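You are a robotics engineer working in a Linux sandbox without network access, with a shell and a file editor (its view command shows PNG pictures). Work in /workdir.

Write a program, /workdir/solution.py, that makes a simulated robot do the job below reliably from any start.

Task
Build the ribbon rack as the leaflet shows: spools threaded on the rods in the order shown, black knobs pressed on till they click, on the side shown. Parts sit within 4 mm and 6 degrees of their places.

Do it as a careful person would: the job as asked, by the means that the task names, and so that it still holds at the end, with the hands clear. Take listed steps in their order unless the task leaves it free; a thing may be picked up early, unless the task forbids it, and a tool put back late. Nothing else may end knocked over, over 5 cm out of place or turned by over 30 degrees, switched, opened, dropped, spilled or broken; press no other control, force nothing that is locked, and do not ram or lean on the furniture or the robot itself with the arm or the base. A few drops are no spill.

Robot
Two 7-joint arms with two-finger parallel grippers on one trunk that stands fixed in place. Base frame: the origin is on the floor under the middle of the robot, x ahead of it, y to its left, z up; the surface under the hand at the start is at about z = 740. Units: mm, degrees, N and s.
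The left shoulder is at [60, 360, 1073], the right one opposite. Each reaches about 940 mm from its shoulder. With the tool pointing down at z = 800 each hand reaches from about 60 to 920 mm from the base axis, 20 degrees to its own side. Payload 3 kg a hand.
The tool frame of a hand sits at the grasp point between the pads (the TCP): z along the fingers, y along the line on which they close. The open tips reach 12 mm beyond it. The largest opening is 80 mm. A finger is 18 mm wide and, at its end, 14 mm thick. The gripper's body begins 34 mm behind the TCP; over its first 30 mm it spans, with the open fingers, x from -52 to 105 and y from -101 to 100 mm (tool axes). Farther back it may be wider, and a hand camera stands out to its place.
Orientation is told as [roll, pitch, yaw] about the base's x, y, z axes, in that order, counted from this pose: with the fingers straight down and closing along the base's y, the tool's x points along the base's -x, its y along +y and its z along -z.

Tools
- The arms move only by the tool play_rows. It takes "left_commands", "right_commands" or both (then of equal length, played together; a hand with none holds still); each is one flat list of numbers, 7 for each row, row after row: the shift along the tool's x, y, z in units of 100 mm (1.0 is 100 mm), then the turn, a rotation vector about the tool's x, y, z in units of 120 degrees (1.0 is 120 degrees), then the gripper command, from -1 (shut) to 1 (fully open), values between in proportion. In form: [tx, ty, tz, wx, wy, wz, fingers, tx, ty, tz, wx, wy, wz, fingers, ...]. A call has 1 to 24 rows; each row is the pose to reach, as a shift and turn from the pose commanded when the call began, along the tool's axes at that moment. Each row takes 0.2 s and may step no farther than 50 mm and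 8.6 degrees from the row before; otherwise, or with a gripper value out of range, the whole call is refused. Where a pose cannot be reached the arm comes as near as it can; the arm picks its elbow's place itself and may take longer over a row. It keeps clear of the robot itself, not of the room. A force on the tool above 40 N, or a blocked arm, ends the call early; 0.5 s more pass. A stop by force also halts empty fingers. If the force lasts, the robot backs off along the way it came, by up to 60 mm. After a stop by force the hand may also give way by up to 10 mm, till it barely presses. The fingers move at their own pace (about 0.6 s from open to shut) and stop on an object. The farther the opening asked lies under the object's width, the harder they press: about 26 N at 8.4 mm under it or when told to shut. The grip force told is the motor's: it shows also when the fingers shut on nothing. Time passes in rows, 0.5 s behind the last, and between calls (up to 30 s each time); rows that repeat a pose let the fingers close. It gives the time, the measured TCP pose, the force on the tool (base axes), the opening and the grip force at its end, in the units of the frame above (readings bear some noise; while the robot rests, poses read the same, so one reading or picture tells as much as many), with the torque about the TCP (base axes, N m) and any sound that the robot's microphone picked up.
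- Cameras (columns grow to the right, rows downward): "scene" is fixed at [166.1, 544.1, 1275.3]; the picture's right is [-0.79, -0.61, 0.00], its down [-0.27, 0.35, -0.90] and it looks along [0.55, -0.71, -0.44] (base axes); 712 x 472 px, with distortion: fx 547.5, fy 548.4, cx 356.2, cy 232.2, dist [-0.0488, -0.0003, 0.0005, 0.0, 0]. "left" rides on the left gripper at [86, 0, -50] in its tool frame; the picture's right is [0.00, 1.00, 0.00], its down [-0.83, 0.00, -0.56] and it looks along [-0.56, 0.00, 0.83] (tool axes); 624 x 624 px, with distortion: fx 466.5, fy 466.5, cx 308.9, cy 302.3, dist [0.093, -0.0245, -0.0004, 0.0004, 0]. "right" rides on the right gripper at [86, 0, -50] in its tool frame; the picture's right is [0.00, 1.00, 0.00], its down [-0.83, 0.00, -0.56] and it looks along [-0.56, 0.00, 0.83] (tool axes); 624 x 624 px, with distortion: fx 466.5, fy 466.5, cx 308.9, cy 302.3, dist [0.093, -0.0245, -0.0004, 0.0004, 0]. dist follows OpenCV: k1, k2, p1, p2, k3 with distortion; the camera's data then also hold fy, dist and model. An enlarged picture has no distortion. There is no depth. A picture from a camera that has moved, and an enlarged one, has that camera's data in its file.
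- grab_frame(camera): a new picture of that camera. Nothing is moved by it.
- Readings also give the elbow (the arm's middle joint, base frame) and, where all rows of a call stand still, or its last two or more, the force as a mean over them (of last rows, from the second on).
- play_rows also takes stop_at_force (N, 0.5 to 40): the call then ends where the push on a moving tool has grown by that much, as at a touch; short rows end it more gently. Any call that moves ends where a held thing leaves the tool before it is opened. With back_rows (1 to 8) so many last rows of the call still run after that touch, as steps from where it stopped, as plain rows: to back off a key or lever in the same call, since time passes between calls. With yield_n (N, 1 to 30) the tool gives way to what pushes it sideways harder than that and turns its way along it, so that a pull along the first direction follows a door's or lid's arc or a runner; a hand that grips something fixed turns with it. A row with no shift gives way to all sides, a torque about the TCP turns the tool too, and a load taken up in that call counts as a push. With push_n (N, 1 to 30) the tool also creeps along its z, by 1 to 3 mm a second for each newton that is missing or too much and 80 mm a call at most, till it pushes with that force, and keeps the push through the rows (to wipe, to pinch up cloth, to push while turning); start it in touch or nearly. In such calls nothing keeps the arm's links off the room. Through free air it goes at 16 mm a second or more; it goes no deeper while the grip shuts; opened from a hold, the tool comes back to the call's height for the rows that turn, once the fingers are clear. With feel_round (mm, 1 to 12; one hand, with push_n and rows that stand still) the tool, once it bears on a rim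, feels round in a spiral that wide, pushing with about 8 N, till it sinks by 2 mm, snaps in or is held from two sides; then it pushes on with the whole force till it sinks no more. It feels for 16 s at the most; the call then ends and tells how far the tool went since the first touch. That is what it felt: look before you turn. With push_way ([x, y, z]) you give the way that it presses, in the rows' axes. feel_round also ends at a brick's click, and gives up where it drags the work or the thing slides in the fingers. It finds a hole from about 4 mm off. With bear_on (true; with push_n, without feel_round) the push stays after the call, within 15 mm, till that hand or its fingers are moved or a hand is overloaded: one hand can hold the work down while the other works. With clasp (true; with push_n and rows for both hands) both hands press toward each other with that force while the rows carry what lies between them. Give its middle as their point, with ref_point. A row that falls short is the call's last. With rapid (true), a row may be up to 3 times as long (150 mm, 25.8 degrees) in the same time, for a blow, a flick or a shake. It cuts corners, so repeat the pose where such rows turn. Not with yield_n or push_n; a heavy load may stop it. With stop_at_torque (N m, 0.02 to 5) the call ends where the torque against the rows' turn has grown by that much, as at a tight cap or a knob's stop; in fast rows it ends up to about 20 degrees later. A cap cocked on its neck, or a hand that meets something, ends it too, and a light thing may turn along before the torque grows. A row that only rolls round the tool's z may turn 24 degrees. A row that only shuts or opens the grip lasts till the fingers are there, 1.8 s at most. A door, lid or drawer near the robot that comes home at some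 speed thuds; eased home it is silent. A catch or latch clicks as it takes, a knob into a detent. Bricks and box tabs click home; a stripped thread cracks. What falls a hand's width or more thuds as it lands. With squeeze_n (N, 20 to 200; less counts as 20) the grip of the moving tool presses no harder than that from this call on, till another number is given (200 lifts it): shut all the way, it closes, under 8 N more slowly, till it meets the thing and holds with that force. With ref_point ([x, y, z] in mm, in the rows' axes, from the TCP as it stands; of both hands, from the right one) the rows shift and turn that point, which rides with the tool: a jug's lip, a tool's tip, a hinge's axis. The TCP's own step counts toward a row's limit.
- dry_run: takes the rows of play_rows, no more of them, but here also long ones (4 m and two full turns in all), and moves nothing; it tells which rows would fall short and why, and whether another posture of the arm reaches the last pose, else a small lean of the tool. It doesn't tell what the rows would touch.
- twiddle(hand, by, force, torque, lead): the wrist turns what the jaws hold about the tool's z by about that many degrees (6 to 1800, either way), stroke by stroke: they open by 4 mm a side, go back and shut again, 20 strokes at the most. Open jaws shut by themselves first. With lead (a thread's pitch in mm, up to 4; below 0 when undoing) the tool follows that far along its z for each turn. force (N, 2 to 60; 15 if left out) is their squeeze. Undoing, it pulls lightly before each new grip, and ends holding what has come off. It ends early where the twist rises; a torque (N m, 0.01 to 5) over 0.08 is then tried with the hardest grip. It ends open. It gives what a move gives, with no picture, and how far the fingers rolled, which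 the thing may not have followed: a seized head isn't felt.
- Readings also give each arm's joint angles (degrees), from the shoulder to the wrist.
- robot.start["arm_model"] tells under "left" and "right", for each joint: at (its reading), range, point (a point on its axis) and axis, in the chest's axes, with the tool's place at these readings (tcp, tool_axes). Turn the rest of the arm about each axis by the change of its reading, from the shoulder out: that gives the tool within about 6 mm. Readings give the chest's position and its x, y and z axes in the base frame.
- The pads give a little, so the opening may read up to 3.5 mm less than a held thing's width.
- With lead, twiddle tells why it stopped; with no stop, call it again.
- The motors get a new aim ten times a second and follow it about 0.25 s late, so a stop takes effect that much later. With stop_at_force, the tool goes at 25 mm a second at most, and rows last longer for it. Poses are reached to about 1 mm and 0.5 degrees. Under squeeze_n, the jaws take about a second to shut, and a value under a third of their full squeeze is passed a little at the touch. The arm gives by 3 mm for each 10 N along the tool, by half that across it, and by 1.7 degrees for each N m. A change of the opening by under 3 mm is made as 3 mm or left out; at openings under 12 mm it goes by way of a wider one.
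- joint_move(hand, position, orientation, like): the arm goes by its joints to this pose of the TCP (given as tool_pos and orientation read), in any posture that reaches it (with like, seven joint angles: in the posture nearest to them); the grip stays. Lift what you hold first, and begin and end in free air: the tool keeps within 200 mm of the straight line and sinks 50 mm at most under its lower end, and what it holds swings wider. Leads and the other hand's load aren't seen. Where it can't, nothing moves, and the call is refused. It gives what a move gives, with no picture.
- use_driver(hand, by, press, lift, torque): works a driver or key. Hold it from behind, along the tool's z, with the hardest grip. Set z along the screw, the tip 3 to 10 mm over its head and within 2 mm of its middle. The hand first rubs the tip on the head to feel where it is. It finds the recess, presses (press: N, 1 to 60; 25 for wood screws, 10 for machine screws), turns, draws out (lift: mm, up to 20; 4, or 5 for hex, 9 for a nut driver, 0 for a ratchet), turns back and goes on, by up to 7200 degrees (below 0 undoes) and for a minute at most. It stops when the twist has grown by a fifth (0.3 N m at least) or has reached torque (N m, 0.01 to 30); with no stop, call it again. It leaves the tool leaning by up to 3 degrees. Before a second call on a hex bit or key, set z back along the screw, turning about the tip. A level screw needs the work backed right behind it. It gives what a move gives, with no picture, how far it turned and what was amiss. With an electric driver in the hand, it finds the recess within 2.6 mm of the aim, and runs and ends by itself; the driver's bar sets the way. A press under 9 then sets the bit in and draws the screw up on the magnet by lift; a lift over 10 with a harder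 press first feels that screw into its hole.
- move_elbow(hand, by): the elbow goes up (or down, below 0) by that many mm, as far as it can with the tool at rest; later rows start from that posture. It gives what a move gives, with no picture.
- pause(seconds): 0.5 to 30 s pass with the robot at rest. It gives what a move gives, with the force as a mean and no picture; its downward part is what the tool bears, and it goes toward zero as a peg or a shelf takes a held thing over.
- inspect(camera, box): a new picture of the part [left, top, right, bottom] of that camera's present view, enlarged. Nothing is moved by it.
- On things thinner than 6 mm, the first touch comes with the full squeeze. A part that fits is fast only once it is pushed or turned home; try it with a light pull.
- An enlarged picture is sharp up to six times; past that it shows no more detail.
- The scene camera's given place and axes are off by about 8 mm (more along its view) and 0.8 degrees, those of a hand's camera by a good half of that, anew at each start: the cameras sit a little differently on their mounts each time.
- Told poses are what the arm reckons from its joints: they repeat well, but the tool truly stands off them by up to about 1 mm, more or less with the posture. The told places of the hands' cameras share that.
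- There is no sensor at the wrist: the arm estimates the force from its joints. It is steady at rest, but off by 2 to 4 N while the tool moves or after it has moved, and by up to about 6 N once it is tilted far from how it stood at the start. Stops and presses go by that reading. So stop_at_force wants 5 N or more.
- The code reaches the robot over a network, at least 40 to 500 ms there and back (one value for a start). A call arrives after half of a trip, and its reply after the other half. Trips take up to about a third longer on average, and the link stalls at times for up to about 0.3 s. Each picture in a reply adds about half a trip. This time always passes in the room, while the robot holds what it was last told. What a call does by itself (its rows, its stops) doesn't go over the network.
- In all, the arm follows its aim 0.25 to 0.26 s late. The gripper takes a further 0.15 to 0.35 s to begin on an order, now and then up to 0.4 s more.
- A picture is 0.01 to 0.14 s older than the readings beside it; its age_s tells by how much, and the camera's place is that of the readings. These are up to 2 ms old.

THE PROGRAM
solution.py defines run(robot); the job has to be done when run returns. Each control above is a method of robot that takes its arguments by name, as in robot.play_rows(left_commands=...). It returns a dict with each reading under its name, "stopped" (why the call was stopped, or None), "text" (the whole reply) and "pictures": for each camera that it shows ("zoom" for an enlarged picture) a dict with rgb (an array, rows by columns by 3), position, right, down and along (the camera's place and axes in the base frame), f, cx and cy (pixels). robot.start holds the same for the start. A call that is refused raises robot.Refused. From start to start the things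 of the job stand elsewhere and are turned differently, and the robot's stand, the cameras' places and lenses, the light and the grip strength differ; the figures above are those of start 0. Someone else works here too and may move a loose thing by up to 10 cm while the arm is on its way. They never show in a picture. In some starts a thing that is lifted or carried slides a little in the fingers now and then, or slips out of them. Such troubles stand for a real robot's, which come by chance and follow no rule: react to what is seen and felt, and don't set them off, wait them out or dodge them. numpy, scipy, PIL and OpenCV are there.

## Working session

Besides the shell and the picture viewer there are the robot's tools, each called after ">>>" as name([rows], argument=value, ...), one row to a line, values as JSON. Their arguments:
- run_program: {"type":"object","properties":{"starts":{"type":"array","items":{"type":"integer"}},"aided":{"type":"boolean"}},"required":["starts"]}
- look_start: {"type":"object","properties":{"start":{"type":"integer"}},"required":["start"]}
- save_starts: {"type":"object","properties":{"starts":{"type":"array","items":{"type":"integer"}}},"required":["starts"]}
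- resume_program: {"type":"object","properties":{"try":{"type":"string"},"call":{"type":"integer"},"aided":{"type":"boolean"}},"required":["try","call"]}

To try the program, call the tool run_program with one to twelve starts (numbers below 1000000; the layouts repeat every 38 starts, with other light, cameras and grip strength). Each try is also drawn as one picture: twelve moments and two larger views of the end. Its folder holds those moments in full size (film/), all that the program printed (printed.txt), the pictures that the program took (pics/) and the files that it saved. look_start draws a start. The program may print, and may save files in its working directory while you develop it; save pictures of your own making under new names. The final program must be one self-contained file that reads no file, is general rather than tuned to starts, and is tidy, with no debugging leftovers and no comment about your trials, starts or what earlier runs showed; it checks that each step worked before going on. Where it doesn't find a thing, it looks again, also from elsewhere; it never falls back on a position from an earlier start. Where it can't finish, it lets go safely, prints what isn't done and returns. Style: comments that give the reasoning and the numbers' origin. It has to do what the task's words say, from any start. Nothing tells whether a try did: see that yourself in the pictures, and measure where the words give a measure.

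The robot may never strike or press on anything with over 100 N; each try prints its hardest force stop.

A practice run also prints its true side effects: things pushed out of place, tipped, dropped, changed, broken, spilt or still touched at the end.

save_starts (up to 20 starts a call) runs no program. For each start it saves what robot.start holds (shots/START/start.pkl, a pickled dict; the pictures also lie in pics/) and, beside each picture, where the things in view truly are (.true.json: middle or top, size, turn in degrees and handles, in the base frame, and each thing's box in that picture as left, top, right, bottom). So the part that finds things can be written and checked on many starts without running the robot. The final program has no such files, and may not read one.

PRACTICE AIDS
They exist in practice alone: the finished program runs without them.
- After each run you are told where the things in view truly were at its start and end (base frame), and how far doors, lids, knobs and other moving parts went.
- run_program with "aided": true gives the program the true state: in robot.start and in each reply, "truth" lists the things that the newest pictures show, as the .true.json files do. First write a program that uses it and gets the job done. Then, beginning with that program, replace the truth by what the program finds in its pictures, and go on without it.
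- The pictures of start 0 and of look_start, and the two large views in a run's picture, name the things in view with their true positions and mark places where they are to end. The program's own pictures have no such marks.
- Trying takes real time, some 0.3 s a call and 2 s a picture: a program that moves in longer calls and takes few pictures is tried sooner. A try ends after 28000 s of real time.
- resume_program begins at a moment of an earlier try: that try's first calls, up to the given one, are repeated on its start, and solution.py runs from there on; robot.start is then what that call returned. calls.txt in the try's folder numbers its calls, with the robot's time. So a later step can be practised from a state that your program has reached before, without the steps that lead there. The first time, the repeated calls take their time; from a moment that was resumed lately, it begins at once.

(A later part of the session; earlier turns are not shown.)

```bash
cd /workdir; cat src/p1_geometry.py src/p2_kit.py src/p3_arm.py
```

```text
"""Builds the ribbon rack of the leaflet with two arms and their hand cameras.

The leaflet's steps: 1 the base, 2 two sides into its slots, 3 two cross rails
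into the sides' seats, 4 the upper rod, 5 the lower rod.  Each rod is threaded
where it stands in its holder, closed with a black knob, and laid in the notches
with the knob on the right, seen from the rack's low end.

Every step goes the same way: find the part by fitting its edges to a picture,
choose a grip that the arm can make at both ends of the way without touching
anything, look at how the part lies in the fingers, set it in by feel, and look
at the result.  Units are mm, degrees and N; a pose is a 4 x 4 matrix.
"""
import functools
import itertools
from collections import namedtuple
from dataclasses import dataclass, replace

import cv2
import numpy as np
from scipy.sparse.csgraph import dijkstra
from scipy.spatial import ConvexHull
from scipy.spatial.transform import Rotation


class Trouble(Exception):
    """An attempt went wrong; the caller may look again and retry."""


# --------------------------------------------------------------------------
# Poses and convex solids
# --------------------------------------------------------------------------

X_AXIS, Y_AXIS, Z_AXIS = np.eye(3)
FINGERS_DOWN = np.diag([-1.0, 1.0, -1.0, 1.0])      # the tool at orientation [0, 0, 0]


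def unit(v):
    return v / (np.linalg.norm(v, axis=-1, keepdims=True) + 1e-12)


def shift(x=0.0, y=0.0, z=0.0):
    T = np.eye(4)
    T[:3, 3] = x, y, z
    return T


def axis_rotation(axis, angle):
    """Rotation matrices about the x, y or z axis (0, 1, 2), for one angle or many (radians)."""
    i, j = (axis + 1) % 3, (axis + 2) % 3
    R = np.zeros(np.shape(angle) + (3, 3))
    R[..., axis, axis] = 1
    R[..., i, i] = R[..., j, j] = np.cos(angle)
    R[..., j, i] = np.sin(angle)
    R[..., i, j] = -R[..., j, i]
    return R


def pose(R, p=(0, 0, 0)):
    T = shift(*p)
    T[:3, :3] = R
    return T


def turn(axis, degrees):
    return pose(axis_rotation('xyz'.index(axis), np.radians(degrees)))


def twist(six):
    """The pose made of a shift and a rotation vector in degrees."""
    return pose(Rotation.from_rotvec(six[3:6], degrees=True).as_matrix(), six[:3])


def untwist(T):
    return np.r_[T[:3, 3], Rotation.from_matrix(T[:3, :3]).as_rotvec(degrees=True)]


def inv(T):
    return pose(T[:3, :3].T, -T[:3, 3] @ T[:3, :3])


def carry(T, points):
    return np.asarray(points, float) @ T[:3, :3].T + T[:3, 3]


def raised(T, height):
    return shift(z=height) @ T


def blend(start, goal, share):
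    return start @ twist(share * untwist(inv(start) @ goal))


def heading(v):
    return float(np.degrees(np.arctan2(v[1], v[0])))


def angle_between(a, b):
    return np.degrees(np.arccos(np.clip(unit(a) @ unit(b), -1, 1)))


def wrap(degrees, period=360):
    return (degrees + period / 2) % period - period / 2


def flat_pose(x, y, z, yaw):
    return shift(x, y, z) @ turn('z', yaw)


def roll_pitch_yaw(tool):
    """The tool's orientation as the robot tells it."""
    yaw = heading(-tool[:3, 0])
    R = turn('z', -yaw) @ tool @ FINGERS_DOWN
    return [heading((R[1, 1], -R[1, 2])), heading((R[0, 0], -R[2, 0])), yaw]


def axis_pose(p, axis):
    """A pose at p whose z is the given axis and whose x is level."""
    z = unit(np.asarray(axis, float))
    x = unit(np.cross(Z_AXIS, z)) if abs(z[2]) < 0.9999 else unit(X_AXIS - z[0] * z)
    return pose(np.c_[x, np.cross(z, x), z], p)


def hand_pose(p, yaw, lean=0.0):
    """Fingers down at p, the camera behind them as seen along yaw.

    A positive lean swings the fingers forward, which lowers the camera.
    """
    return flat_pose(*p, yaw) @ turn('y', -lean) @ FINGERS_DOWN


def box(xs, ys, zs):
    return np.array(list(itertools.product(xs, ys, zs)), float)


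def ring(radius, z, count=16):
    a = np.arange(count) * 2 * np.pi / count
    return np.c_[radius * np.cos(a), radius * np.sin(a), np.full(count, float(z))]


def lathe(*profile):
    return np.vstack([ring(r, z) for r, z in profile])


class Solid:
    """The convex hull of some points, kept as the planes that bound it."""

    def __init__(self, corners):
        hull = ConvexHull(corners)
        self.corners, self.faces = np.asarray(corners, float), hull.simplices
        planes = np.unique(hull.equations.round(5) + 0.0, axis=0)
        self.normals, self.offsets = planes[:, :3], planes[:, 3]
        self.middle = (self.corners.min(0) + self.corners.max(0)) / 2
        self.radius = np.linalg.norm(self.corners - self.middle, axis=1).max()

    def distance(self, points):
        """How far the points lie outside; near an edge this errs on the small side."""
        return (self.normals @ points.T + self.offsets[:, None]).max(0)

    def blocks(self, eye, points, grow=0.0):
        """Which of the lines from the eye to the points pass through the solid."""
        start = self.normals @ eye + self.offsets - grow
        rate = (points - eye) @ self.normals.T + 1e-9
        at = -start / rate
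        enter = np.where(rate < 0, at, 0).max(1)
        leave = np.where(rate > 0, at, 1).min(1)
        return np.maximum(enter, 0) < np.minimum(leave, 1)

    def tops(self, at, places):
        """The solid's height at these (x, y) when it has this pose; -inf beside it."""
        normals = self.normals @ at[:3, :3].T
        upward = normals[:, 2] + 1e-9
        bounds = (normals @ at[:3, 3] - self.offsets - places @ normals[:, :2].T) / upward
        top, bottom = bounds[..., upward > 0].min(-1), bounds[..., upward < 0].max(-1)
        return np.where(top > bottom, top, -np.inf)

    def skin(self, spacing):
        """Points that cover the surface about so far apart."""
        found = [self.corners]
        for a, b, c in self.corners[self.faces]:
            n = int(2 * max(map(np.linalg.norm, (a - b, b - c, c - a))) / spacing) + 1
            i, j = np.triu_indices(n + 1)
            found.append(a + np.outer(i, b - a) / n + np.outer(j - i, c - a) / n)
        found = np.vstack(found)
        first = np.unique(np.round(found / spacing), axis=0, return_index=True)[1]
        return np.vstack([self.corners, found[first]])


# --------------------------------------------------------------------------
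# The kit and the room.  All sizes were measured in enlarged pictures.
# --------------------------------------------------------------------------

BENCH_Z, MAT_Z = 740.0, 749.0
# The mat's frame: its origin lies on the mat midway between the sides' stands,
# x points to the back wall, y to the left.
MAT_X, MAT_Y = (-236.0, 104.0), (-377.5, 379.5)
BENCH_FRONT = -285.0
STANDS = (138.0, -138.0)                       # y of the stands that hold the sides
HOLDERS = ((-180.0, 110.0), (-180.0, -110.0))  # the blocks in which the rods stand

# The base's frame, which is the rack's: x toward the tall end, y to the left.
SLOT_Y, SLOT_FLOOR, BASE_TOP = 62.25, 4.0, 18.0
# A side's upper outline as (x, height over its foot).  The rail seats are 13 wide
# and 8 deep; the rods' notches are U-shaped and widen at the mouth.
SIDE_OUTLINE = [(-90, 45), (-82.5, 45), (-82.5, 37), (-69.5, 37), (-69.5, 45), (-62, 45),
                (-49, 66), (-41, 66), (-37.5, 61), (-37.5, 49), (-34.5, 44), (-25.5, 44),
                (-22.5, 49), (-22.5, 61), (-19, 66), (-8, 70), (9, 111), (19, 111),
                (22.5, 106), (22.5, 94), (25.5, 89), (34.5, 89), (37.5, 94), (37.5, 106),
                (41, 111), (51, 113), (62, 125), (69.5, 125), (69.5, 117), (82.5, 117),
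                (82.5, 125), (90, 125)]
# A rail's outline, with the notches that go over the sides.
RAIL_OUTLINE = [(-80, 0), (-68.5, 0), (-68.5, 6), (-55.5, 6), (-55.5, 0), (55.5, 0), (55.5, 6),
                (68.5, 6), (68.5, 0), (80, 0), (80, 20), (-80, 20)]
# The leaflet's order, from the rod's wooden head to the black knob.
SPOOL_ORDER = {'upper': ('blue', 'purple', 'pink', 'white', 'black'),
               'lower': ('red', 'orange', 'yellow', 'green', 'teal')}

# Turned parts as (radius, z).  A knob is shaped like the rod's own head; z runs from
# its closed end to the flange with the socket.
KNOB_PROFILE = [(0, 0), (9, 0), (12, 2.5), (12, 12.5), (7, 14.5), (7, 28.5), (11, 30.5),
                (11, 32), (0, 32)]
ROD_PROFILE = KNOB_PROFILE[:-1] + [(5, 32), (5, 144.5), (3.5, 146), (0, 146)]
KNOB_LENGTH, ROD_LENGTH = 32.0, 146.0
KNOB_DIP = 2.5                 # a lying knob dips toward its flange, which is the smaller end
LOADED_LENGTH = 167.0          # knob home: the two necks then lie as far apart as the slots
SPOOL_RADIUS, SPOOL_HEIGHT = 28.0, 20.0
SPOOL_RINGS = (6.1, 11.1, 22.8, 28.0)   # hole, card, coloured label, card

# The parts' places in the rack's frame.  A rail sinks into a seat by its own notch's 6 mm,
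# and a rod's knob goes to the right, which is -y.
SIDE_PLACES = {'right': shift(0, -SLOT_Y, SLOT_FLOOR), 'left': shift(0, SLOT_Y, SLOT_FLOOR)}
RAIL_PLACES = {which: flat_pose(x, 0, SLOT_FLOOR + seat - 6, 90)
               for which, x, seat in (('rear', 76, 117), ('front', -76, 37))}
ROD_PLACES = {which: shift(x, LOADED_LENGTH / 2, SLOT_FLOOR + height) @ turn('x', 90)
              for which, x, height in (('upper', 30, 95), ('lower', -30, 50))}
KNOB_PLACE = shift(z=LOADED_LENGTH) @ turn('x', 180)      # in its rod's frame


def side_slab(x0, x1, *tops):
    """A convex piece of a side between x0 and x1 under the given upper corners."""
    return [(x, y, z) for x, z in ((x0, 0), (x1, 0), *tops) for y in (-6, 6)]


def heap(*outline):
    """A crumpled cloth beside the mat: low at its hem, higher within."""
    middle = np.mean(outline, 0)
    return [(*(middle + (corner - middle) * size), z) for corner in outline
            for size, z in ((1, -20), (1, 8), (0.75, 35))]


SOLIDS = {kind: [Solid(corners) for corners in pieces] for kind, pieces in {
    'base': [box((-102, 102), (-85, 85), (0, BASE_TOP))],
    'side': [side_slab(-90, -62, (-90, 45), (-62, 45)),
             side_slab(-62, -8, (-62, 45), (-49, 66), (-8, 70)),
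             side_slab(-8, 51, (-8, 70), (9, 111), (51, 113)),
             side_slab(51, 90, (51, 113), (62, 125), (90, 125))],
    'rail': [box((-80, 80), (-6, 6), (0, 20))],
    'spool': [lathe((SPOOL_RADIUS, -10), (SPOOL_RADIUS, 10))],
    'knob': [lathe(*KNOB_PROFILE[1:5]), lathe(*KNOB_PROFILE[4:6]), lathe(*KNOB_PROFILE[5:8])],
    'rod': [lathe(*ROD_PROFILE[1:5]), lathe(*ROD_PROFILE[4:6]), lathe(*ROD_PROFILE[5:8]),
            lathe(*ROD_PROFILE[8:11])],
    'loaded rod': [lathe((12, 0), (12, LOADED_LENGTH)),
                   lathe((SPOOL_RADIUS, 32), (SPOOL_RADIUS, 135))],
    'stand': [box((-99, 99), (-17.3, 17.3), (0, 12))],
    'holder': [box((-24, 24), (-24, 24), (0, 9))],
    'mat': [box(MAT_X, MAT_Y, (-30, 0))],
    'bench': [box((-900, 300), (-900, 900), (-60, BENCH_Z - MAT_Z))],
    'room': [box((102, 300), (-475, 475), (76, 106)),                    # the leaflet's ledge
             [(x, y, z) for x, z in ((121, 100), (193, 390), (300, 390), (300, 100))
              for y in (-475, 475)],                                     # leaflets
             box((195, 300), (-600, 600), (-60, 900)),                   # back wall
             box((0, 300), (-600, 600), (515, 900)),                     # shelf with its lamp
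             box((-340, 300), (-900, -565), (-60, 1200)),                # cabinet
             box((-340, 300), (565, 900), (-60, 1200))],                 # left wall
    'unseen': [box((-260, 120), (-420, 420), (-60, 160))],
    'elbow room': [box((-110, 110), (-110, 110), (-110, 110))],
    'over the rack': [box((-125, 125), (-105, 105), (-900, 900))],
    'before the mat': [box((-900, -225), (-900, 900), (-900, 900))],
    'cloths': [heap((-105, 452), (-65, 402), (50, 422), (90, 490), (75, 560), (-40, 600)),
               heap((-95, -390), (-30, -387), (25, -397), (62, -415), (72, -450), (40, -570),
                    (-230, -570), (-230, -440))],
}.items()}
# The mat as it is laid out at the start.
SOLIDS['layout'] = [Solid(solid.corners + (0, y, 0))
                    for solid in SOLIDS['side'] + SOLIDS['stand'] for y in STANDS]
BOARDS, SMALL_PARTS = ('side', 'rail'), ('spool', 'rail', 'knob')
SKINS = {kind: np.vstack([solid.skin(6) for solid in SOLIDS[kind]])
         for kind in ('side', 'loaded rod', *SMALL_PARTS)}


def middle_of(kind):
    corners = np.vstack([solid.corners for solid in SOLIDS[kind]])
    return (corners.min(0) + corners.max(0)) / 2


def resting(kind, point, yaw, roll=0):
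    """The pose of a part that lies with its middle over the point; unrolled, a board stands."""
    dip = {'knob': 90 + KNOB_DIP, 'loaded rod': 90}.get(kind, 0)
    T = turn('y', dip) @ turn('x', roll) @ shift(*-middle_of(kind))
    return flat_pose(*point, yaw) @ raised(T, -carry(T, SKINS[kind])[:, 2].min())


class Thing:
    """Something whose shape is known, with its pose as last seen."""

    def __init__(self, kind, at, name=None):
        self.kind, self.name = kind, name or kind
        self.carrier = None      # the part that it is built on, or the arm that holds it
        self.place = at          # its pose on the carrier, or else in the room
        self.witnesses = []      # the views that showed how it lies, if it lies askew
        self.haunts = {}         # the poses that it was taken from and is bound for

    @property
    def at(self):
        return self.carrier.at @ self.place if self.carrier else self.place

    @at.setter
    def at(self, T):
        self.place = inv(self.carrier.at) @ T if self.carrier else T

    def join(self, carrier):
        """From now on it moves with the carrier; with None it is loose again."""
        at = self.at
        self.carrier, self.witnesses = carrier, []
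        self.at = at

    @property
    def solids(self):
        return SOLIDS[self.kind]

    @property
    def middle(self):
        return carry(self.at, middle_of(self.kind))

    @property
    def skin(self):
        return carry(self.at, SKINS[self.kind])

    def is_at(self, wanted, distance, angle):
        """Is it within so many mm and degrees of this pose, or of one that looks the same?"""
        T = inv(wanted) @ self.at
        x, z = angle_between(T[:3, 0], X_AXIS), angle_between(T[:3, 2], Z_AXIS)
        slant = {'side': max(x, z), 'rail': max(min(x, 180 - x), z),
                 'spool': min(z, 180 - z)}.get(self.kind, z)
        middle = middle_of(self.kind)
        return np.linalg.norm(carry(T, middle) - middle) < distance and slant < angle


def clearance(points, radii, things, enough=40.0):
    """The smallest gap between some balls (radius 0 for points) and the things."""
    middle = (points.min(0) + points.max(0)) / 2
    spread = np.linalg.norm(points.max(0) - middle) + np.max(radii)
    gap = enough
    for thing in things:
        back, local = inv(thing.at), None
        centre = carry(back, middle)
        for solid in thing.solids:
            if (solid.normals @ centre + solid.offsets).max() - spread < gap:
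                local = carry(back, points) if local is None else local
                gap = min(gap, (solid.distance(local) - radii).min())
    return gap


# --------------------------------------------------------------------------
# An arm: its shape, its postures and its moves
# --------------------------------------------------------------------------

# The links with all joints at zero, as arm_model gives them: shoulder to elbow,
# elbow to wrist, wrist to TCP.  The joints turn about z, y, z, y, z, y, z.
UPPER_ARM = np.array([82.5, 0, 316])
FOREARM = np.array([-82.5, 0, 384])
WRIST_TO_TCP = np.array([-88.0, 0, 207])
LEAST_ELBOW_BEND = 38      # at 27 degrees the arm is stretched and loses a direction
LIMIT_MARGIN = 4

# The hand in the tool's frame, from the robot's description and pictures of the hand.
SOLIDS['finger'] = [
    Solid(box((-9, 9), (0, 14), (-7, 12))),
    Solid(np.vstack([box((-9, 9), (4, 14), (-7,)), box((-11, 11), (4, 26), (-24, -34))]))]
FINGER_SKIN = np.vstack([solid.skin(4) for solid in SOLIDS['finger']])
SOLIDS['hand'] = [Solid(corners) for corners in (
    np.vstack([box((-21, 21), (-101, 101), (-34,)), box((-32, 32), (-103, 103), (-80, -126))]),
    box((-52, -20), (-19, 19), (-41, -84)),
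    [(x, y, z) for x, z in ((106, -50), (92, -44), (73, -62), (86, -84), (108, -70), (25, -104),
                            (25, -86)) for y in (-18, 18)])]
HAND_SKIN = np.vstack([solid.skin(8) for solid in SOLIDS['hand']])
# The camera in the tool's frame: x to the picture's right, y down, z along its view.
CAMERA = shift(86, 0, -50) @ turn('y', -34.2) @ turn('z', 90)
OPEN = 80.0
HAND_BALLS = 5
TRUNK_FRONT = 130.0


def finger_skin(gap):
    right = FINGER_SKIN + [0, gap / 2, 0]
    return np.vstack([right, right * [1, -1, 1]])


def hand_things(tool, gap):
    """The two fingers and the hand's body."""
    return ([Thing('finger', tool @ turn('z', half) @ shift(y=gap / 2)) for half in (0, 180)]
            + [Thing('hand', tool)])


def hand_clearance(tool, gap, things):
    return min(clearance(carry(tool, skin), 0, things) for skin in (finger_skin(gap), HAND_SKIN))


class Link:
    """Passes calls on to the robot and keeps the sounds that come with any reply."""

    def __init__(self, robot):
        self.robot, self.start, self.Refused = robot, robot.start, robot.Refused
        self.heard = []

    def call(self, name, **arguments):
        reply = getattr(self.robot, name)(**arguments)
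        if reply.get('heard'):
            self.heard.append(str(reply['heard']))
        return reply


class Arm:
    def __init__(self, robot, side):
        self.robot, self.side = robot, side
        model = robot.start['arm_model'][side]
        self.shoulder = np.add(robot.start['chest position'], model['point'][0])
        self.limits = np.array(model['range'])
        sign = np.sign(model['axis'][0][2])      # the left arm's z joints count the other way
        self.signs = np.array([sign, 1, sign, 1, sign, 1, sign])
        self.note(robot.start)
        self.asked_gap = OPEN
        self.partner = None          # the other arm
        self.held = None             # the thing in the fingers
        self.held_gap = 0.0          # the opening when the fingers had shut on it
        self.grip = None             # the grip by which it was taken
        self.mount = np.zeros(6)     # how the camera truly sits against its told place
        self.offsets = []            # the TCP as pictures tell it, less the TCP as moves tell it
        self.outward = np.sign(self.shoulder[1])
        self.parked = self.posture_over(300 * self.outward)

    # ---- readings

    def note(self, reading, aim=None):
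        """Rows count from the last aim; where that was not reached, from the hand's own pose."""
        self.reading = reading
        R = Rotation.from_euler('xyz', reading[self.side + '_orientation'], degrees=True)
        self.tool = pose(R.as_matrix(), reading[self.side + '_tool_pos']) @ FINGERS_DOWN
        short = reading['stopped'] or any('out of reach' in key for key in reading)
        self.aim = self.tool if aim is None or short else aim

    @property
    def joints(self):
        return np.array(self.reading[self.side + '_joint angles'])

    @property
    def gap(self):
        return self.reading[self.side + '_finger_gap']

    @property
    def at(self):
        return self.tool

    @property
    def hand(self):
        return hand_things(self.tool, self.gap)

    @property
    def present_grip(self):
        """The grip as it is after any sliding, and as it will be let go."""
        return replace(self.grip, tool=inv(self.held.place)).for_letting_go

    @property
    def has_dropped(self):
        """The fingers shut further when what they held has gone."""
        return self.held is not None and self.gap < self.held_gap - 5

    def check_grip(self):
        if self.has_dropped or self.held and 'left the tool' in str(self.reading['stopped']):
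            raise Trouble(f'the {self.held.name} has slipped out of the {self.side} hand')

    # ---- kinematics

    def links(self, joints):
        """The tool's pose, and each joint's frame and a point on its axis."""
        frames, R = [], np.eye(3)
        for i, angle in enumerate(np.radians(joints * self.signs)):
            R = R @ axis_rotation(1 if i % 2 else 2, angle)
            frames.append(R)
        elbow = self.shoulder + frames[2] @ UPPER_ARM
        wrist = elbow + frames[3] @ FOREARM
        tcp = wrist + frames[5] @ WRIST_TO_TCP
        return pose(R, tcp), frames, np.array([self.shoulder] * 3 + [elbow, wrist, wrist, tcp])

    def balls(self, joints):
        """Balls (centres, radii) that cover the arm and, last, the hand."""
        tool, frames, points = self.links(joints)
        elbow, wrist = points[3], points[4]
        # The forearm's last third is a plate on the wrist's inner side, and a handle stands
        # off the flange.
        plate = [(0, -y * self.outward, z, radius) for y, z, radius in (
            (20, -180, 62), (65, -120, 52), (75, -60, 52), (75, 0, 55), (0, 0, 60))]
        parts = [(elbow, frames[3], [(0, 0, 0, 80), (-82, 0, 60, 65), (-82, 0, 140, 62)]),
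                 (wrist, frames[4], plate),
                 (tool[:3, 3], tool[:3, :3], [(0, 0, -140, 50), (0, 0, -180, 50), (0, 0, -220, 54),
                                              (0, 0, -245, 50), (0, -65, -135, 32)]),
                 (tool[:3, 3], tool[:3, :3], [(0, -60, -80, 65), (0, 60, -80, 65), (0, 0, -80, 65),
                                              (80, 0, -70, 40), (0, 0, -10, 65)])]
        centres = np.vstack([p + np.array(balls)[:, :3] @ R.T for p, R, balls in parts])
        return centres, np.concatenate([np.array(balls)[:, 3] for _, _, balls in parts])

    def within_limits(self, joints):
        return ((joints > self.limits[:, 0] + LIMIT_MARGIN).all(-1)
                & (joints < self.limits[:, 1] - LIMIT_MARGIN).all(-1)
                & (joints[..., 3] > LEAST_ELBOW_BEND))

    def awkwardness(self, joints):
        """Low for an upright elbow, far from the joints' ends and from singular postures."""
        def short(value, wanted):
            return np.clip(1 - value / wanted, 0, None) ** 2
        room = np.minimum(joints - self.limits[:, 0], self.limits[:, 1] - joints)
        return (4 * short(room, 25).sum(-1) + 4 * short(joints[..., 3] - 27, 35)
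                + 4 * short(np.abs(joints[..., 5]), 30)
                + (joints[..., 2] / 70) ** 2 + (joints[..., 4] / 160) ** 2)

    def postures(self, tool):
        """All postures that reach the pose, the least awkward first.

        With the last joint fixed the wrist's place is known, which gives the elbow's bend;
        the other joints follow in closed form, in two ways each for wrist and shoulder.
        """
        q7 = np.radians(np.arange(*self.limits[6], 1.5)) * self.signs[6]
        R6 = tool[:3, :3] @ axis_rotation(2, -q7)
        reach = tool[:3, 3] - R6 @ WRIST_TO_TCP - self.shoulder
        upper, fore = np.linalg.norm(UPPER_ARM), np.linalg.norm(FOREARM)
        straight = np.radians(angle_between(UPPER_ARM, FOREARM))
        with np.errstate(invalid='ignore'):
            q4 = straight + np.arccos(((reach ** 2).sum(1) - upper ** 2 - fore ** 2) / (2 * upper * fore))
            in4 = axis_rotation(1, -q4) @ UPPER_ARM + FOREARM
            in6 = np.einsum('nji,nj->ni', R6, reach)
            first = np.arcsin(-in6[:, 1] / in4[:, 0])
        found = []
        for q5, flip in itertools.product((first, np.pi - first), (1, -1)):
            q6 = np.arctan2(in4[:, 0] * np.cos(q5), in4[:, 2]) - np.arctan2(in6[:, 0], in6[:, 2])
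            R3 = R6 @ axis_rotation(1, -q6) @ axis_rotation(2, -q5) @ axis_rotation(1, -q4)
            q1 = np.arctan2(flip * R3[:, 1, 2], flip * R3[:, 0, 2])
            q2 = flip * np.arccos(np.clip(R3[:, 2, 2], -1, 1))
            q3 = np.arctan2(flip * R3[:, 2, 1], -flip * R3[:, 2, 0])
            found.append(np.c_[wrap(np.degrees(np.c_[q1, q2, q3, q4, q5, q6])), np.degrees(q7)])
        found = np.vstack(found) * self.signs
        found = found[self.within_limits(found)]
        return found[np.argsort(self.awkwardness(found))]

    def posture_over(self, y):
        """A resting posture: the hand at this y, drawn back above the bench's front edge."""
        return self.postures(hand_pose((450, y, 1030), 0))[0]

    def choices(self, tool, near, count=5):
        """A few postures for the pose that differ well, easy ones near the given one first."""
        found = self.postures(tool)
        found = found[np.argsort(self.awkwardness(found) + (((found - near) / 150) ** 2).sum(1))]
        for _ in range(count):
            if len(found):
                yield found[0]
                found = found[np.abs(found - found[0]).max(1) > 20]

    def follow(self, joints, goal):
        """The posture in which straight rows from these joints arrive, or None.

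        The robot's own solver moves the joints about as little as it can, and so does this.
        """
        for _ in range(40):
            tool, frames, points = self.links(joints)
            error = untwist(inv(tool) @ goal)
            size = max(np.linalg.norm(error[:3]) / 30, np.linalg.norm(error[3:]) / 8)
            if size < 0.005:
                return joints if self.within_limits(joints) else None
            axes = np.array([R[:, 1 if i % 2 else 2] for i, R in enumerate(frames)])
            axes *= self.signs[:, None]
            rates = np.c_[np.radians(np.cross(axes, tool[:3, 3] - points)) @ tool[:3, :3],
                          axes @ tool[:3, :3]]
            step = np.linalg.lstsq(rates.T, error / max(size, 1), rcond=None)[0]
            joints = joints + step / max(np.abs(step).max() / 10, 1)
        return None

    # ---- moves

    def play(self, goal, step=45.0, turn_step=8.0, rest=0, **options):
        """Straight rows to a pose.  Returns why the robot stopped early, or None."""
        while True:
            way = untwist(inv(self.aim) @ goal)
            count = int(max(np.linalg.norm(way[:3]) / step, np.linalg.norm(way[3:]) / turn_step)) + 1
            now = min(count, 24 - rest)
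            parts = list(range(1, now + 1)) + [now] * rest
            rows = [[*(way[:3] * k / count / 100), *(way[3:] * k / count / 120),
                     2 * self.asked_gap / OPEN - 1] for k in parts]
            before = self.tool
            self.note(self.robot.call(
                'play_rows', **{self.side + '_commands': np.ravel(rows).tolist()}, **options),
                self.aim @ twist(way * now / count))
            log('  rows', self.side, self.tool[:3, 3].round(1), 'err', untwist(inv(goal) @ self.tool).round(1), 'F', np.array(self.reading[self.side + '_force']), 'gap', self.gap, self.joints.round().astype(int), options or '', extras(self.reading))  #DBG
            self.check_grip()
            if self.reading['stopped'] or now == count:
                return self.reading['stopped']
            if np.abs(untwist(inv(before) @ self.tool)).max() < 1:
                return 'out of reach'

    def glide(self, goal, **options):
        """A straight move that is meant to touch nothing."""
        stopped = self.play(goal, **options)
        if stopped or np.linalg.norm(self.tool[:3, 3] - goal[:3, 3]) > 5:
            raise Trouble(f'the {self.side} hand did not get through: {stopped or "out of reach"}')

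    def set_fingers(self, gap):
        """Only the fingers move; such a row lasts till they are there."""
        self.asked_gap = float(np.clip(gap, 0, OPEN))
        self.note(self.robot.call(
            'play_rows', **{self.side + '_commands': [0.0] * 6 + [2 * self.asked_gap / OPEN - 1]}), self.aim)
        log('  fingers', self.side, gap, '->', self.gap, 'grip', self.reading[self.side + '_grasp_force'], 'F', np.array(self.reading[self.side + '_force']), extras(self.reading))  #DBG

    def wait(self, seconds):
        self.note(self.robot.call('pause', seconds=seconds), self.aim)

    def look(self):
        """A picture from the hand's camera; an enlarged one is free of distortion."""
        reply = self.robot.call('inspect', camera=self.side, box=[0, 0, 624, 624])
        picture = reply['pictures']['zoom']
        # The camera's told pose is finer than the tool's, but stands off it by a fixed bit.
        axes = Rotation.from_matrix(np.c_[picture['right'], picture['down'], picture['along']])
        seen = pose(axes.as_matrix(), picture['position']) @ inv(CAMERA)
        self.offsets.append(seen[:3, 3] - self.reading[self.side + '_tool_pos'])
        self.tool = shift(*-np.median(self.offsets, 0)) @ seen
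        save_view(self, reply)  #DBG
        return View(self, picture)

    def swing(self, joints):
        """A move by the joints to a posture.  Tells whether the robot took it on."""
        tool = self.links(joints)[0]
        try:
            self.note(self.robot.call(
                'joint_move', hand=self.side, position=tool[:3, 3].tolist(),
                orientation=roll_pitch_yaw(tool), like=joints.tolist()), tool)
        except self.robot.Refused:
            log('  swing REFUSED', self.side, joints.round())  #DBG
            return False
        log('  swing', self.side, self.tool[:3, 3].round(1), 'err', untwist(inv(tool) @ self.tool).round(1), 'gap', self.gap, self.joints.round().astype(int), 'dq', np.abs(self.joints - joints).max().round(1), 't', self.reading['t'], extras(self.reading))  #DBG
        self.check_grip()
        if self.reading['stopped']:
            raise Trouble(f'the {self.side} arm was stopped: {self.reading["stopped"]}')
        return True
```

```bash
cd /workdir; cat src/p4_vision.py
```

```text
# --------------------------------------------------------------------------
# Seeing: a known shape is found by laying its edges on those of a picture
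# --------------------------------------------------------------------------

def loop(corners):
    return list(zip(corners, corners[1:] + corners[:1]))


def rectangle(xs, ys, z):
    return loop([(xs[0], ys[0], z), (xs[1], ys[0], z), (xs[1], ys[1], z), (xs[0], ys[1], z)])


def board(outline):
    """The edges of a board 12 thick that is sawn to this outline, midway on their bevels."""
    faces = [loop([(x, y, z) for x, z in outline]) for y in (-5.7, 5.7)]
    return faces[0] + faces[1] + [((x, -5.7, z), (x, 5.7, z)) for x, z in outline]


def circles(rings):
    """Short chords stand for circles; they are set out so that their middles lie on them."""
    lines = []
    for radius, z in rings:
        count = int(12 + 1.5 * radius)
        lines += loop(list(ring(radius / np.cos(np.pi / count), z, count)))
    return lines


def sampled(lines, spacing):
    """Points along the lines, and the lines' directions there."""
    points, directions = [], []
    for a, b in np.array(lines, float):
        count = max(int(np.linalg.norm(b - a) / spacing), 1)
        points.append(a + np.outer((np.arange(count) + 0.5) / count, b - a))
        directions.append(np.tile(unit(b - a), (count, 1)))
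    return np.vstack(points), np.vstack(directions)


PROFILES = {'knob': KNOB_PROFILE[1:-1], 'rod': ROD_PROFILE[1:-1],
            'spool': [(SPOOL_RADIUS, -10), (SPOOL_RADIUS, 10)],
            'loaded rod': (KNOB_PROFILE[1:-1] + [(SPOOL_RADIUS, z) for z in range(33, 134, 20)]
                           + [(r, LOADED_LENGTH - z) for r, z in KNOB_PROFILE[-2:0:-1]])}
EDGES = {
    'layout': sampled(rectangle(MAT_X, MAT_Y, 0)
                      + sum((rectangle((x - 24, x + 24), (y - 24, y + 24), 9) for x, y in HOLDERS), []) * 3
                      + sum((rectangle((-99, 99), (y - 17.3, y + 17.3), 12) for y in STANDS), [])
                      + [np.add(line, (0, y, 0)) for line in board(SIDE_OUTLINE) for y in STANDS], 8),
    'base': sampled(sum((rectangle((-102, 102), (-85, 85), z) for z in (0, BASE_TOP)), [])
                    + sum((rectangle((-90.5, 90.5), (y - 6.5, y + 6.5), BASE_TOP)
                           for y in (-SLOT_Y, SLOT_Y)), []), 4),
    'side': sampled(board([(90, 0), (-90, 0)] + SIDE_OUTLINE), 3),
    'side in a slot': sampled(board([(90, 13), (-90, 13)] + SIDE_OUTLINE), 3),
    # Long straight edges are everywhere, so a rail's ends count threefold.
    'rail': sampled([(a, b) for a, b in board(RAIL_OUTLINE)
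                     for _ in range(3 if abs(a[0] + b[0]) == 160 else 1)], 3),
    'spool': sampled(circles((r, z) for r in SPOOL_RINGS for z in (-10, 10)), 9),
    'knob': sampled(circles(PROFILES['knob']), 9),
    'rod': sampled(circles(PROFILES['rod']), 9),
    'loaded rod': sampled(circles(PROFILES['loaded rod']), 9),
}


def flanks(profile, eye):
    """The straight parts of a turned thing's outline, as seen from the eye (in its frame)."""
    lines = []
    for (r0, z0), (r1, z1) in zip(profile, profile[1:]):
        if abs(z1 - z0) > 4:
            grazing = (r0 + (r1 - r0) * (eye[2] - z0) / (z1 - z0)) / (np.hypot(*eye[:2]) + 1e-9)
            for sign in (1, -1):
                a = np.arctan2(eye[1], eye[0]) + sign * np.arccos(np.clip(grazing, -1, 1))
                lines.append([(r * np.cos(a), r * np.sin(a), z) for r, z in ((r0, z0), (r1, z1))])
    return sampled(lines, 2)


def edge_field(image):
    """An image's edges as complex numbers: twice the direction across, and a strength up to 1."""
    shade = np.log(image + 25)
    slope = cv2.Sobel(shade, cv2.CV_32F, 1, 0) + 1j * cv2.Sobel(shade, cv2.CV_32F, 0, 1)
    field = (slope ** 2).sum(2)
    return field / (np.abs(field) + 0.25)


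class View:
    """A picture from a hand's camera."""

    def __init__(self, arm, picture):
        self.arm, self.tool = arm, arm.tool
        self.f, self.centre = picture['f'], np.array([picture['cx'], picture['cy']])
        self.image = cv2.GaussianBlur(np.float32(picture['rgb']), (0, 0), 0.8)
        self.size = np.array(self.image.shape[1::-1])
        self.hands = arm.hand[:2] + arm.partner.hand

    @property
    def pose(self):
        return self.tool @ CAMERA @ twist(self.arm.mount)

    def project(self, points):
        local = carry(inv(self.pose), points)
        return local[..., :2] / np.maximum(local[..., 2:], 1e-3) * self.f + self.centre

    def colours(self, pixels, image=None):
        """The picture's colours at a table of pixel positions."""
        return cv2.remap(self.image if image is None else image, np.float32(pixels), None,
                         cv2.INTER_LINEAR, borderMode=cv2.BORDER_REPLICATE)

    def colour(self, points):
        """The median colour of some points in the room."""
        return np.median(self.colours(self.project(points)[None])[0], 0)

    def edge_maps(self):
        """For eight directions: how well an edge within a few pixels runs that way.

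        Where edges abound, as in the wood's grain, they count less.
        """
        field, maps = edge_field(self.image), []
        for way in np.arange(8) * np.pi / 8:
            along = np.maximum((field * np.exp(-2j * way)).real, 0) ** 2 / (np.abs(field) + 1e-6)
            near = cv2.GaussianBlur(cv2.dilate(np.float32(along), np.ones((5, 5))), (0, 0), 1.5)
            maps.append(near - 0.5 * cv2.GaussianBlur(near, (0, 0), 15))
        return np.array(maps)

    def hidden(self, points, things, grow):
        """Which points lie behind one of the things."""
        eye, found = self.pose[:3, 3], np.zeros(len(points), bool)
        rays = unit(points - eye)
        for thing in things:
            back = inv(thing.at)
            for solid in thing.solids:
                miss = np.linalg.norm(np.cross(rays, carry(thing.at, solid.middle) - eye), axis=1)
                near = np.flatnonzero((miss < solid.radius + 3 * abs(grow)) & ~found)
                if len(near):
                    found[near] = solid.blocks(carry(back, eye), carry(back, points[near]), grow)
        return found

    def shows(self, points, things=()):
        """Which points are in the picture and not behind a hand or these things."""
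        pixels = self.project(points)
        inside = ((pixels > 6) & (pixels < self.size - 7)).all(1)
        # Stop short of the points, so that what they rest on does not count as hiding them.
        short = points[inside] + 4 * unit(self.pose[:3, 3] - points[inside])
        inside[inside] = ~self.hidden(short, [*self.hands, *things], 0.8)
        return inside


class Edges:
    """The edges of a thing that a view should show, and where the picture has them."""

    def __init__(self, view, thing, others):
        self.view, self.thing = view, thing
        eye = view.pose[:3, 3]
        points, directions = EDGES[thing.kind]
        if thing.kind == 'side':
            slots = [other for other in others if other.kind in ('base', 'stand')]
            if clearance(carry(thing.at, [(0, 0, 6)]), 0, slots) < 0:
                points, directions = EDGES['side in a slot']
        if thing.kind in PROFILES:
            more = flanks(PROFILES[thing.kind], carry(inv(thing.at), eye))
            points, directions = np.vstack([points, more[0]]), np.vstack([directions, more[1]])
        world, along = carry(thing.at, points), directions @ thing.at[:3, :3].T
        rays = unit(world - eye)
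        across = np.cross(rays, along)
        keep = np.linalg.norm(across, axis=1) > 0.25           # not seen end-on
        keep &= ~view.hidden(world - rays, [thing], -0.45 if thing.kind in BOARDS else -0.15)
        if thing.kind == 'knob':       # black on black: only its outline can be seen
            beside = [view.hidden(world + 50 * rays + side * unit(across), [thing], 0)
                      for side in (1, -1)]
            keep &= ~(beside[0] & beside[1])
        self.share = keep.sum()
        keep &= view.shows(world, [other for other in others if other is not thing])
        self.share = keep.sum() / max(self.share, 1)           # how much of it is in view
        self.points = points[keep]
        step = unit(view.project(world + 0.1 * along) - view.project(world))[keep]
        self.normals = step[:, ::-1] * [1, -1]
        for rider in others:           # what is built on the base helps to place it
            if rider.carrier is thing and thing.kind == 'base':
                more = Edges(view, rider, others)
                self.points = np.vstack([self.points, carry(rider.place, more.points)])
                self.normals = np.vstack([self.normals, more.normals])
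        self.found = self.pixels
        self.weights = np.zeros(len(self.points))

    @property
    def pixels(self):
        return self.view.project(carry(self.thing.at, self.points))

    @property
    def misses(self):
        """How far the picture's edges lie from the thing's, in pixels."""
        return ((self.found - self.pixels) * self.normals).sum(1)

    def rates(self, frame):
        """Pixels that each edge moves per mm or degree that the thing moves in this frame."""
        camera, world = self.view.pose, carry(self.thing.at, self.points)
        local = carry(inv(camera), world)
        slope = (self.normals * local[:, :2]).sum(1) / local[:, 2]
        pull = np.c_[self.normals, -slope] * self.view.f / local[:, 2:] @ camera[:3, :3].T
        return np.c_[pull @ frame[:3, :3],
                     np.radians(np.cross(world - frame[:3, 3], pull)) @ frame[:3, :3]]

    def contrast(self, reach):
        """Across each edge, pixel by pixel: the step in colour as a share of the brightness."""
        lines = self.pixels[:, None] + self.normals[:, None] * np.arange(-reach - 1, reach + 2)[:, None]
        along = self.normals[:, None, ::-1] * [1.5, -1.5]
        left, middle, right = (self.view.colours(lines + k * along) for k in (-1, 0, 1))
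        mean = (left + middle + right) / 3
        step = np.linalg.norm(mean[:, 2:] - mean[:, :-2], axis=2)
        step -= 0.5 * np.linalg.norm(left - right, axis=2)[:, 1:-1]     # an edge that runs another way
        return np.maximum(step, 0) / (mean.mean((1, 2))[:, None] + 40)

    def match(self, reach):
        """Pair each edge with the picture's nearest strong one."""
        steps = self.contrast(reach + 1)
        before, here, after = steps[:, :-2], steps[:, 1:-1], steps[:, 2:]
        offsets = np.arange(-reach, reach + 1)
        merit = np.sqrt(here) * np.exp(-(offsets / reach) ** 2) * (here >= before) * (here > after)
        best = np.arange(len(steps)), merit.argmax(1)
        fine = (after - before)[best] / (2 * np.maximum(2 * here - before - after, 1e-6)[best])
        self.found = self.pixels + self.normals * (offsets[best[1]] + np.clip(fine, -0.5, 0.5))[:, None]
        self.weights = (merit[best] > 0) * np.clip((here[best] - 0.03) / 0.07, 0, 1)

    @property
    def support(self):
        """The share of the edges that the picture bears out, to 0.6 mm or a pixel and a bit."""
        if len(self.points) < 12:
            return 0.0
        pixels_per_mm = self.view.f / np.linalg.norm(self.thing.middle - self.view.pose[:3, 3])
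        return np.mean(self.weights * (np.abs(self.misses) < max(1.2, 0.6 * pixels_per_mm)))


class Guess:
    """Where a thing is thought to be, give or take (x, y, z, and turns about them).

    The spread counts along the given frame's axes.  By default that lies at the thing's middle
    and has the thing's own axes, for a board with z turned up however the board lies.
    """

    def __init__(self, thing, spread, frame=None):
        self.thing, self.spread = thing, np.array(spread, float)
        if frame is None:
            frame = (flat_pose(*thing.middle, heading(thing.at[:3, 0])) if thing.kind in BOARDS
                     else pose(thing.at[:3, :3], thing.middle))
        self.frame = frame
        self.relative = inv(self.frame) @ thing.at
        self.change = np.zeros(6)

    @property
    def moved_frame(self):
        return shift(*(self.frame[:3, :3] @ self.change[:3])) @ self.frame

    def move(self, by):
        self.change = self.change + by
        self.thing.at = self.frame @ twist(self.change) @ self.relative


MOUNT_SPREAD = np.array([5, 5, 5, 0.6, 0.6, 0.6])      # as the robot's description gives it


def adjust(guesses, matches, arm=None):
    """Least squares: move the things, and the arm's camera if given, onto the matched edges."""
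    spread = np.concatenate([guess.spread for guess in guesses] + [MOUNT_SPREAD] * (arm is not None))
    columns = {guess.thing: 6 * i for i, guess in enumerate(guesses)}
    for _ in range(4 if arm is None else 12):
        state = np.concatenate([g.change for g in guesses] + ([arm.mount] if arm else []))
        normal, right = np.diag(spread ** -2.0), -state / spread ** 2
        for edges in matches:
            at = columns[edges.thing]
            rates = np.zeros((len(edges.points), len(spread)))
            rates[:, at:at + 6] = edges.rates(guesses[at // 6].moved_frame)
            if arm:
                rates[:, -6:] = -edges.rates(edges.view.pose)
            misses = edges.misses
            # Stray edges count little; neighbouring points err alike, hence 1.5 pixels.
            scale = max(0.5, 1.5 * np.median(np.abs(misses)))
            weighted = rates.T * edges.weights / (1 + (misses / scale) ** 2) / 1.5 ** 2
            normal, right = normal + weighted @ rates, right + weighted @ misses
        step = np.linalg.solve(normal, right)
        for i, guess in enumerate(guesses):
            guess.move(step[6 * i:6 * i + 6])
        if arm:
            arm.mount = arm.mount + step[-6:]


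def search(guess, matches):
    """Try random moves within the guess's spread, ever more finely around the best."""
    rates = np.vstack([edges.rates(guess.moved_frame) for edges in matches])
    blur = np.sqrt(((rates * guess.spread) ** 2).sum(1).mean())
    reach = int(min(3 * blur + 4, 150))
    steps = np.vstack([edges.contrast(reach) for edges in matches])
    steps = np.float32(steps / (steps + 0.15))
    moves, width = np.zeros((1, 6)), guess.spread
    random = np.random.default_rng(0)
    while blur > 1:
        blur /= 2.5
        soft = cv2.GaussianBlur(steps, (0, 1), max(blur / 3, 0.5))
        moves = np.vstack([moves, moves[random.integers(len(moves), size=2500)]
                           + random.normal(size=(2500, 6)) * width])
        at = np.clip(np.rint(moves @ rates.T) + reach, 0, 2 * reach).astype(int)
        merit = soft[np.arange(len(soft)), at].mean(1) - 0.004 * ((moves / guess.spread) ** 2).sum(1)
        moves, width = moves[np.argsort(-merit)[:40]], width / 2.5
    guess.move(moves[0])


def fit_views(thing, views, others, spread, frame=None):
    """Move the thing to where the views show it, and return its matched edges in each."""
    guess = Guess(thing, spread, frame)
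    for reach in (None, 5, 3, 2):
        matches = [Edges(view, thing, others) for view in views]
        seen = [edges for edges in matches if len(edges.points) >= 12]
        if not seen:
            break
        if reach is None:
            search(guess, seen)
        else:
            for edges in seen:
                edges.match(reach)
            adjust([guess], seen)
    return matches


def fit(thing, view, others, spread, frame=None):
    return fit_views(thing, [view], others, spread, frame)[0]


class Plan:
    """A view redrawn from above at one level, over the part of the bench that it shows."""
    CELL = 1.5

    def __init__(self, view, level, known=()):
        eye = view.pose[:3, 3]
        coarse = np.stack(np.meshgrid(np.arange(400, 940, 3.0), np.arange(-640, 560, 3.0), [level],
                                      indexing='ij'), -1)[:, :, 0]
        # What is known already is left out, down to the mat.
        deep = eye + (coarse - eye) * (eye[2] - MAT_Z) / (eye[2] - level)
        clear = view.shows(deep.reshape(-1, 3), known).reshape(coarse.shape[:2])
        left, top, width, height = cv2.boundingRect(cv2.dilate(np.uint8(clear), np.ones((21, 21))))
        part = slice(top, top + max(height, 1)), slice(left, left + max(width, 1))
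        self.clear = clear[part].repeat(2, 0).repeat(2, 1)
        cells = np.dstack([*np.indices(self.clear.shape), np.zeros(self.clear.shape)])
        self.points = coarse[top, left] + self.CELL * cells
        pixels_per_cell = self.CELL * view.f / abs(eye[2] - level)
        self.image = view.colours(view.project(self.points),
                                  cv2.GaussianBlur(view.image, (0, 0), 0.3 * pixels_per_cell))

    def likely_places(self, kind, top, yaws, count):
        """Where the edges of a thing's upper face, at this height in its frame, fit best.

        An edge is written as a complex number with twice its direction, so that a plain
        correlation rewards edges that run the right way and punishes those across.
        """
        field = edge_field(self.image).conj() * self.clear      # a plan's x counts rows
        field = cv2.GaussianBlur(np.float32(np.dstack([field.real, field.imag])), (0, 0), 0.8)
        points, directions = EDGES[kind]
        upper = np.abs(points[:, 2] - top) < (7 if kind == 'layout' else 0.1)
        half = int(np.hypot(*points[:, :2].T).max() / self.CELL) + 2
        merits = []
        for yaw in yaws:
            R = turn('z', yaw)
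            at = np.rint(carry(R, points[upper])[:, :2] / self.CELL).astype(int) + half
            way = (carry(R, directions[upper])[:, :2] @ [1, 1j]) ** 2
            pattern = np.zeros((2 * half + 1, 2 * half + 1, 2), np.float32)
            np.add.at(pattern, tuple(at.T), np.c_[way.real, way.imag] / upper.sum())
            merits.append(sum(cv2.filter2D(field[..., k], -1, pattern[..., k],
                                           borderType=cv2.BORDER_CONSTANT) for k in (0, 1)))
        merit, turns = np.max(merits, 0), np.argmax(merits, 0)
        peaks = np.argwhere((merit == cv2.dilate(merit, np.ones((13, 13)))) & (merit > 0.05))
        peaks = sorted(map(tuple, peaks), key=lambda peak: -merit[peak])[:count]
        return [flat_pose(*(self.points[peak] - [0, 0, top]), yaws[turns[peak]]) for peak in peaks]

    def dark_spots(self):
        """The middles of dark patches that are wide enough for a knob, the widest first."""
        brightness = self.image.max(2)
        dark = np.uint8(self.clear & (brightness < 0.55 * np.median(brightness)))
        width = cv2.GaussianBlur(cv2.distanceTransform(dark, cv2.DIST_L2, 3), (0, 0), 2) * self.CELL
        spots = []
        while width.max() > 4:
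            peak = np.unravel_index(width.argmax(), width.shape)
            spots.append(self.points[peak])
            width[np.linalg.norm(self.points - spots[-1], axis=2) < 26] = 0
        return spots


class Relief:
    """The heights of the known things around a point: the ground that a part may have fallen on."""
    CELL, INNER, BORDER = 5.0, 26, 21      # 130 mm each way, and half a side's length beyond

    def __init__(self, centre, things):
        half = self.INNER + self.BORDER
        places = centre[:2] + self.CELL * (np.dstack(np.indices((2 * half + 1,) * 2)) - half)
        self.heights = np.max([solid.tops(thing.at, places)
                               for thing in things for solid in thing.solids], 0)
        self.centre = centre
        self.places = places[self.BORDER:-self.BORDER, self.BORDER:-self.BORDER]

    def landings(self, skin):
        """For each place, where the origin of these points stops if they sink straight down."""
        skin = skin[np.argsort(skin[:, 2])]
        cells = np.rint(skin[:, :2] / self.CELL).astype(int) + self.BORDER
        lowest = np.unique(cells // 2, axis=0, return_index=True)[1]
        size = len(self.places)
        heights = np.max([self.heights[i:i + size, j:j + size] - z
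                          for (i, j), z in zip(cells[lowest], skin[lowest, 2])], 0)
        return np.dstack([self.places, heights])

    def likely_poses(self, view, kind, attitudes, count):
        """The poses in which a part that has landed here best accounts for the view's edges."""
        maps = view.edge_maps()
        camera = inv(view.pose)
        best, poses = np.full(self.places.shape[:2], -np.inf), np.zeros(self.places.shape[:2] + (4, 4))
        for attitude in attitudes:
            T = attitude @ shift(*-middle_of(kind))
            middles = self.landings(carry(T, SKINS[kind]))
            edges = Edges(view, Thing(kind, shift(*self.centre) @ T), [])
            some = slice(None, None, len(edges.points) // 60 + 1)
            ways = np.rint(np.angle(edges.normals[some] @ [1, 1j]) * len(maps) / np.pi).astype(int)
            local = (np.float32(carry(camera, middles))[:, :, None]
                     + np.float32(carry(T, edges.points[some]) @ camera[:3, :3].T))
            pixels = np.clip(local[..., :2] / local[..., 2:] * view.f + view.centre, 0, view.size - 1)
            merit = maps[ways % len(maps), np.int32(pixels[..., 1]), np.int32(pixels[..., 0])].mean(-1)
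            better = merit > best
            best[better], poses[better] = merit[better], T
            poses[better, :3, 3] += middles[better]
        peaks = np.argwhere(best == cv2.dilate(best, np.ones((3, 3))))
        log('   peaks', np.sort(best[tuple(peaks.T)])[::-1][:count])  #DBG
        return [poses[peak] for peak in sorted(map(tuple, peaks), key=lambda peak: -best[peak])[:count]]
```

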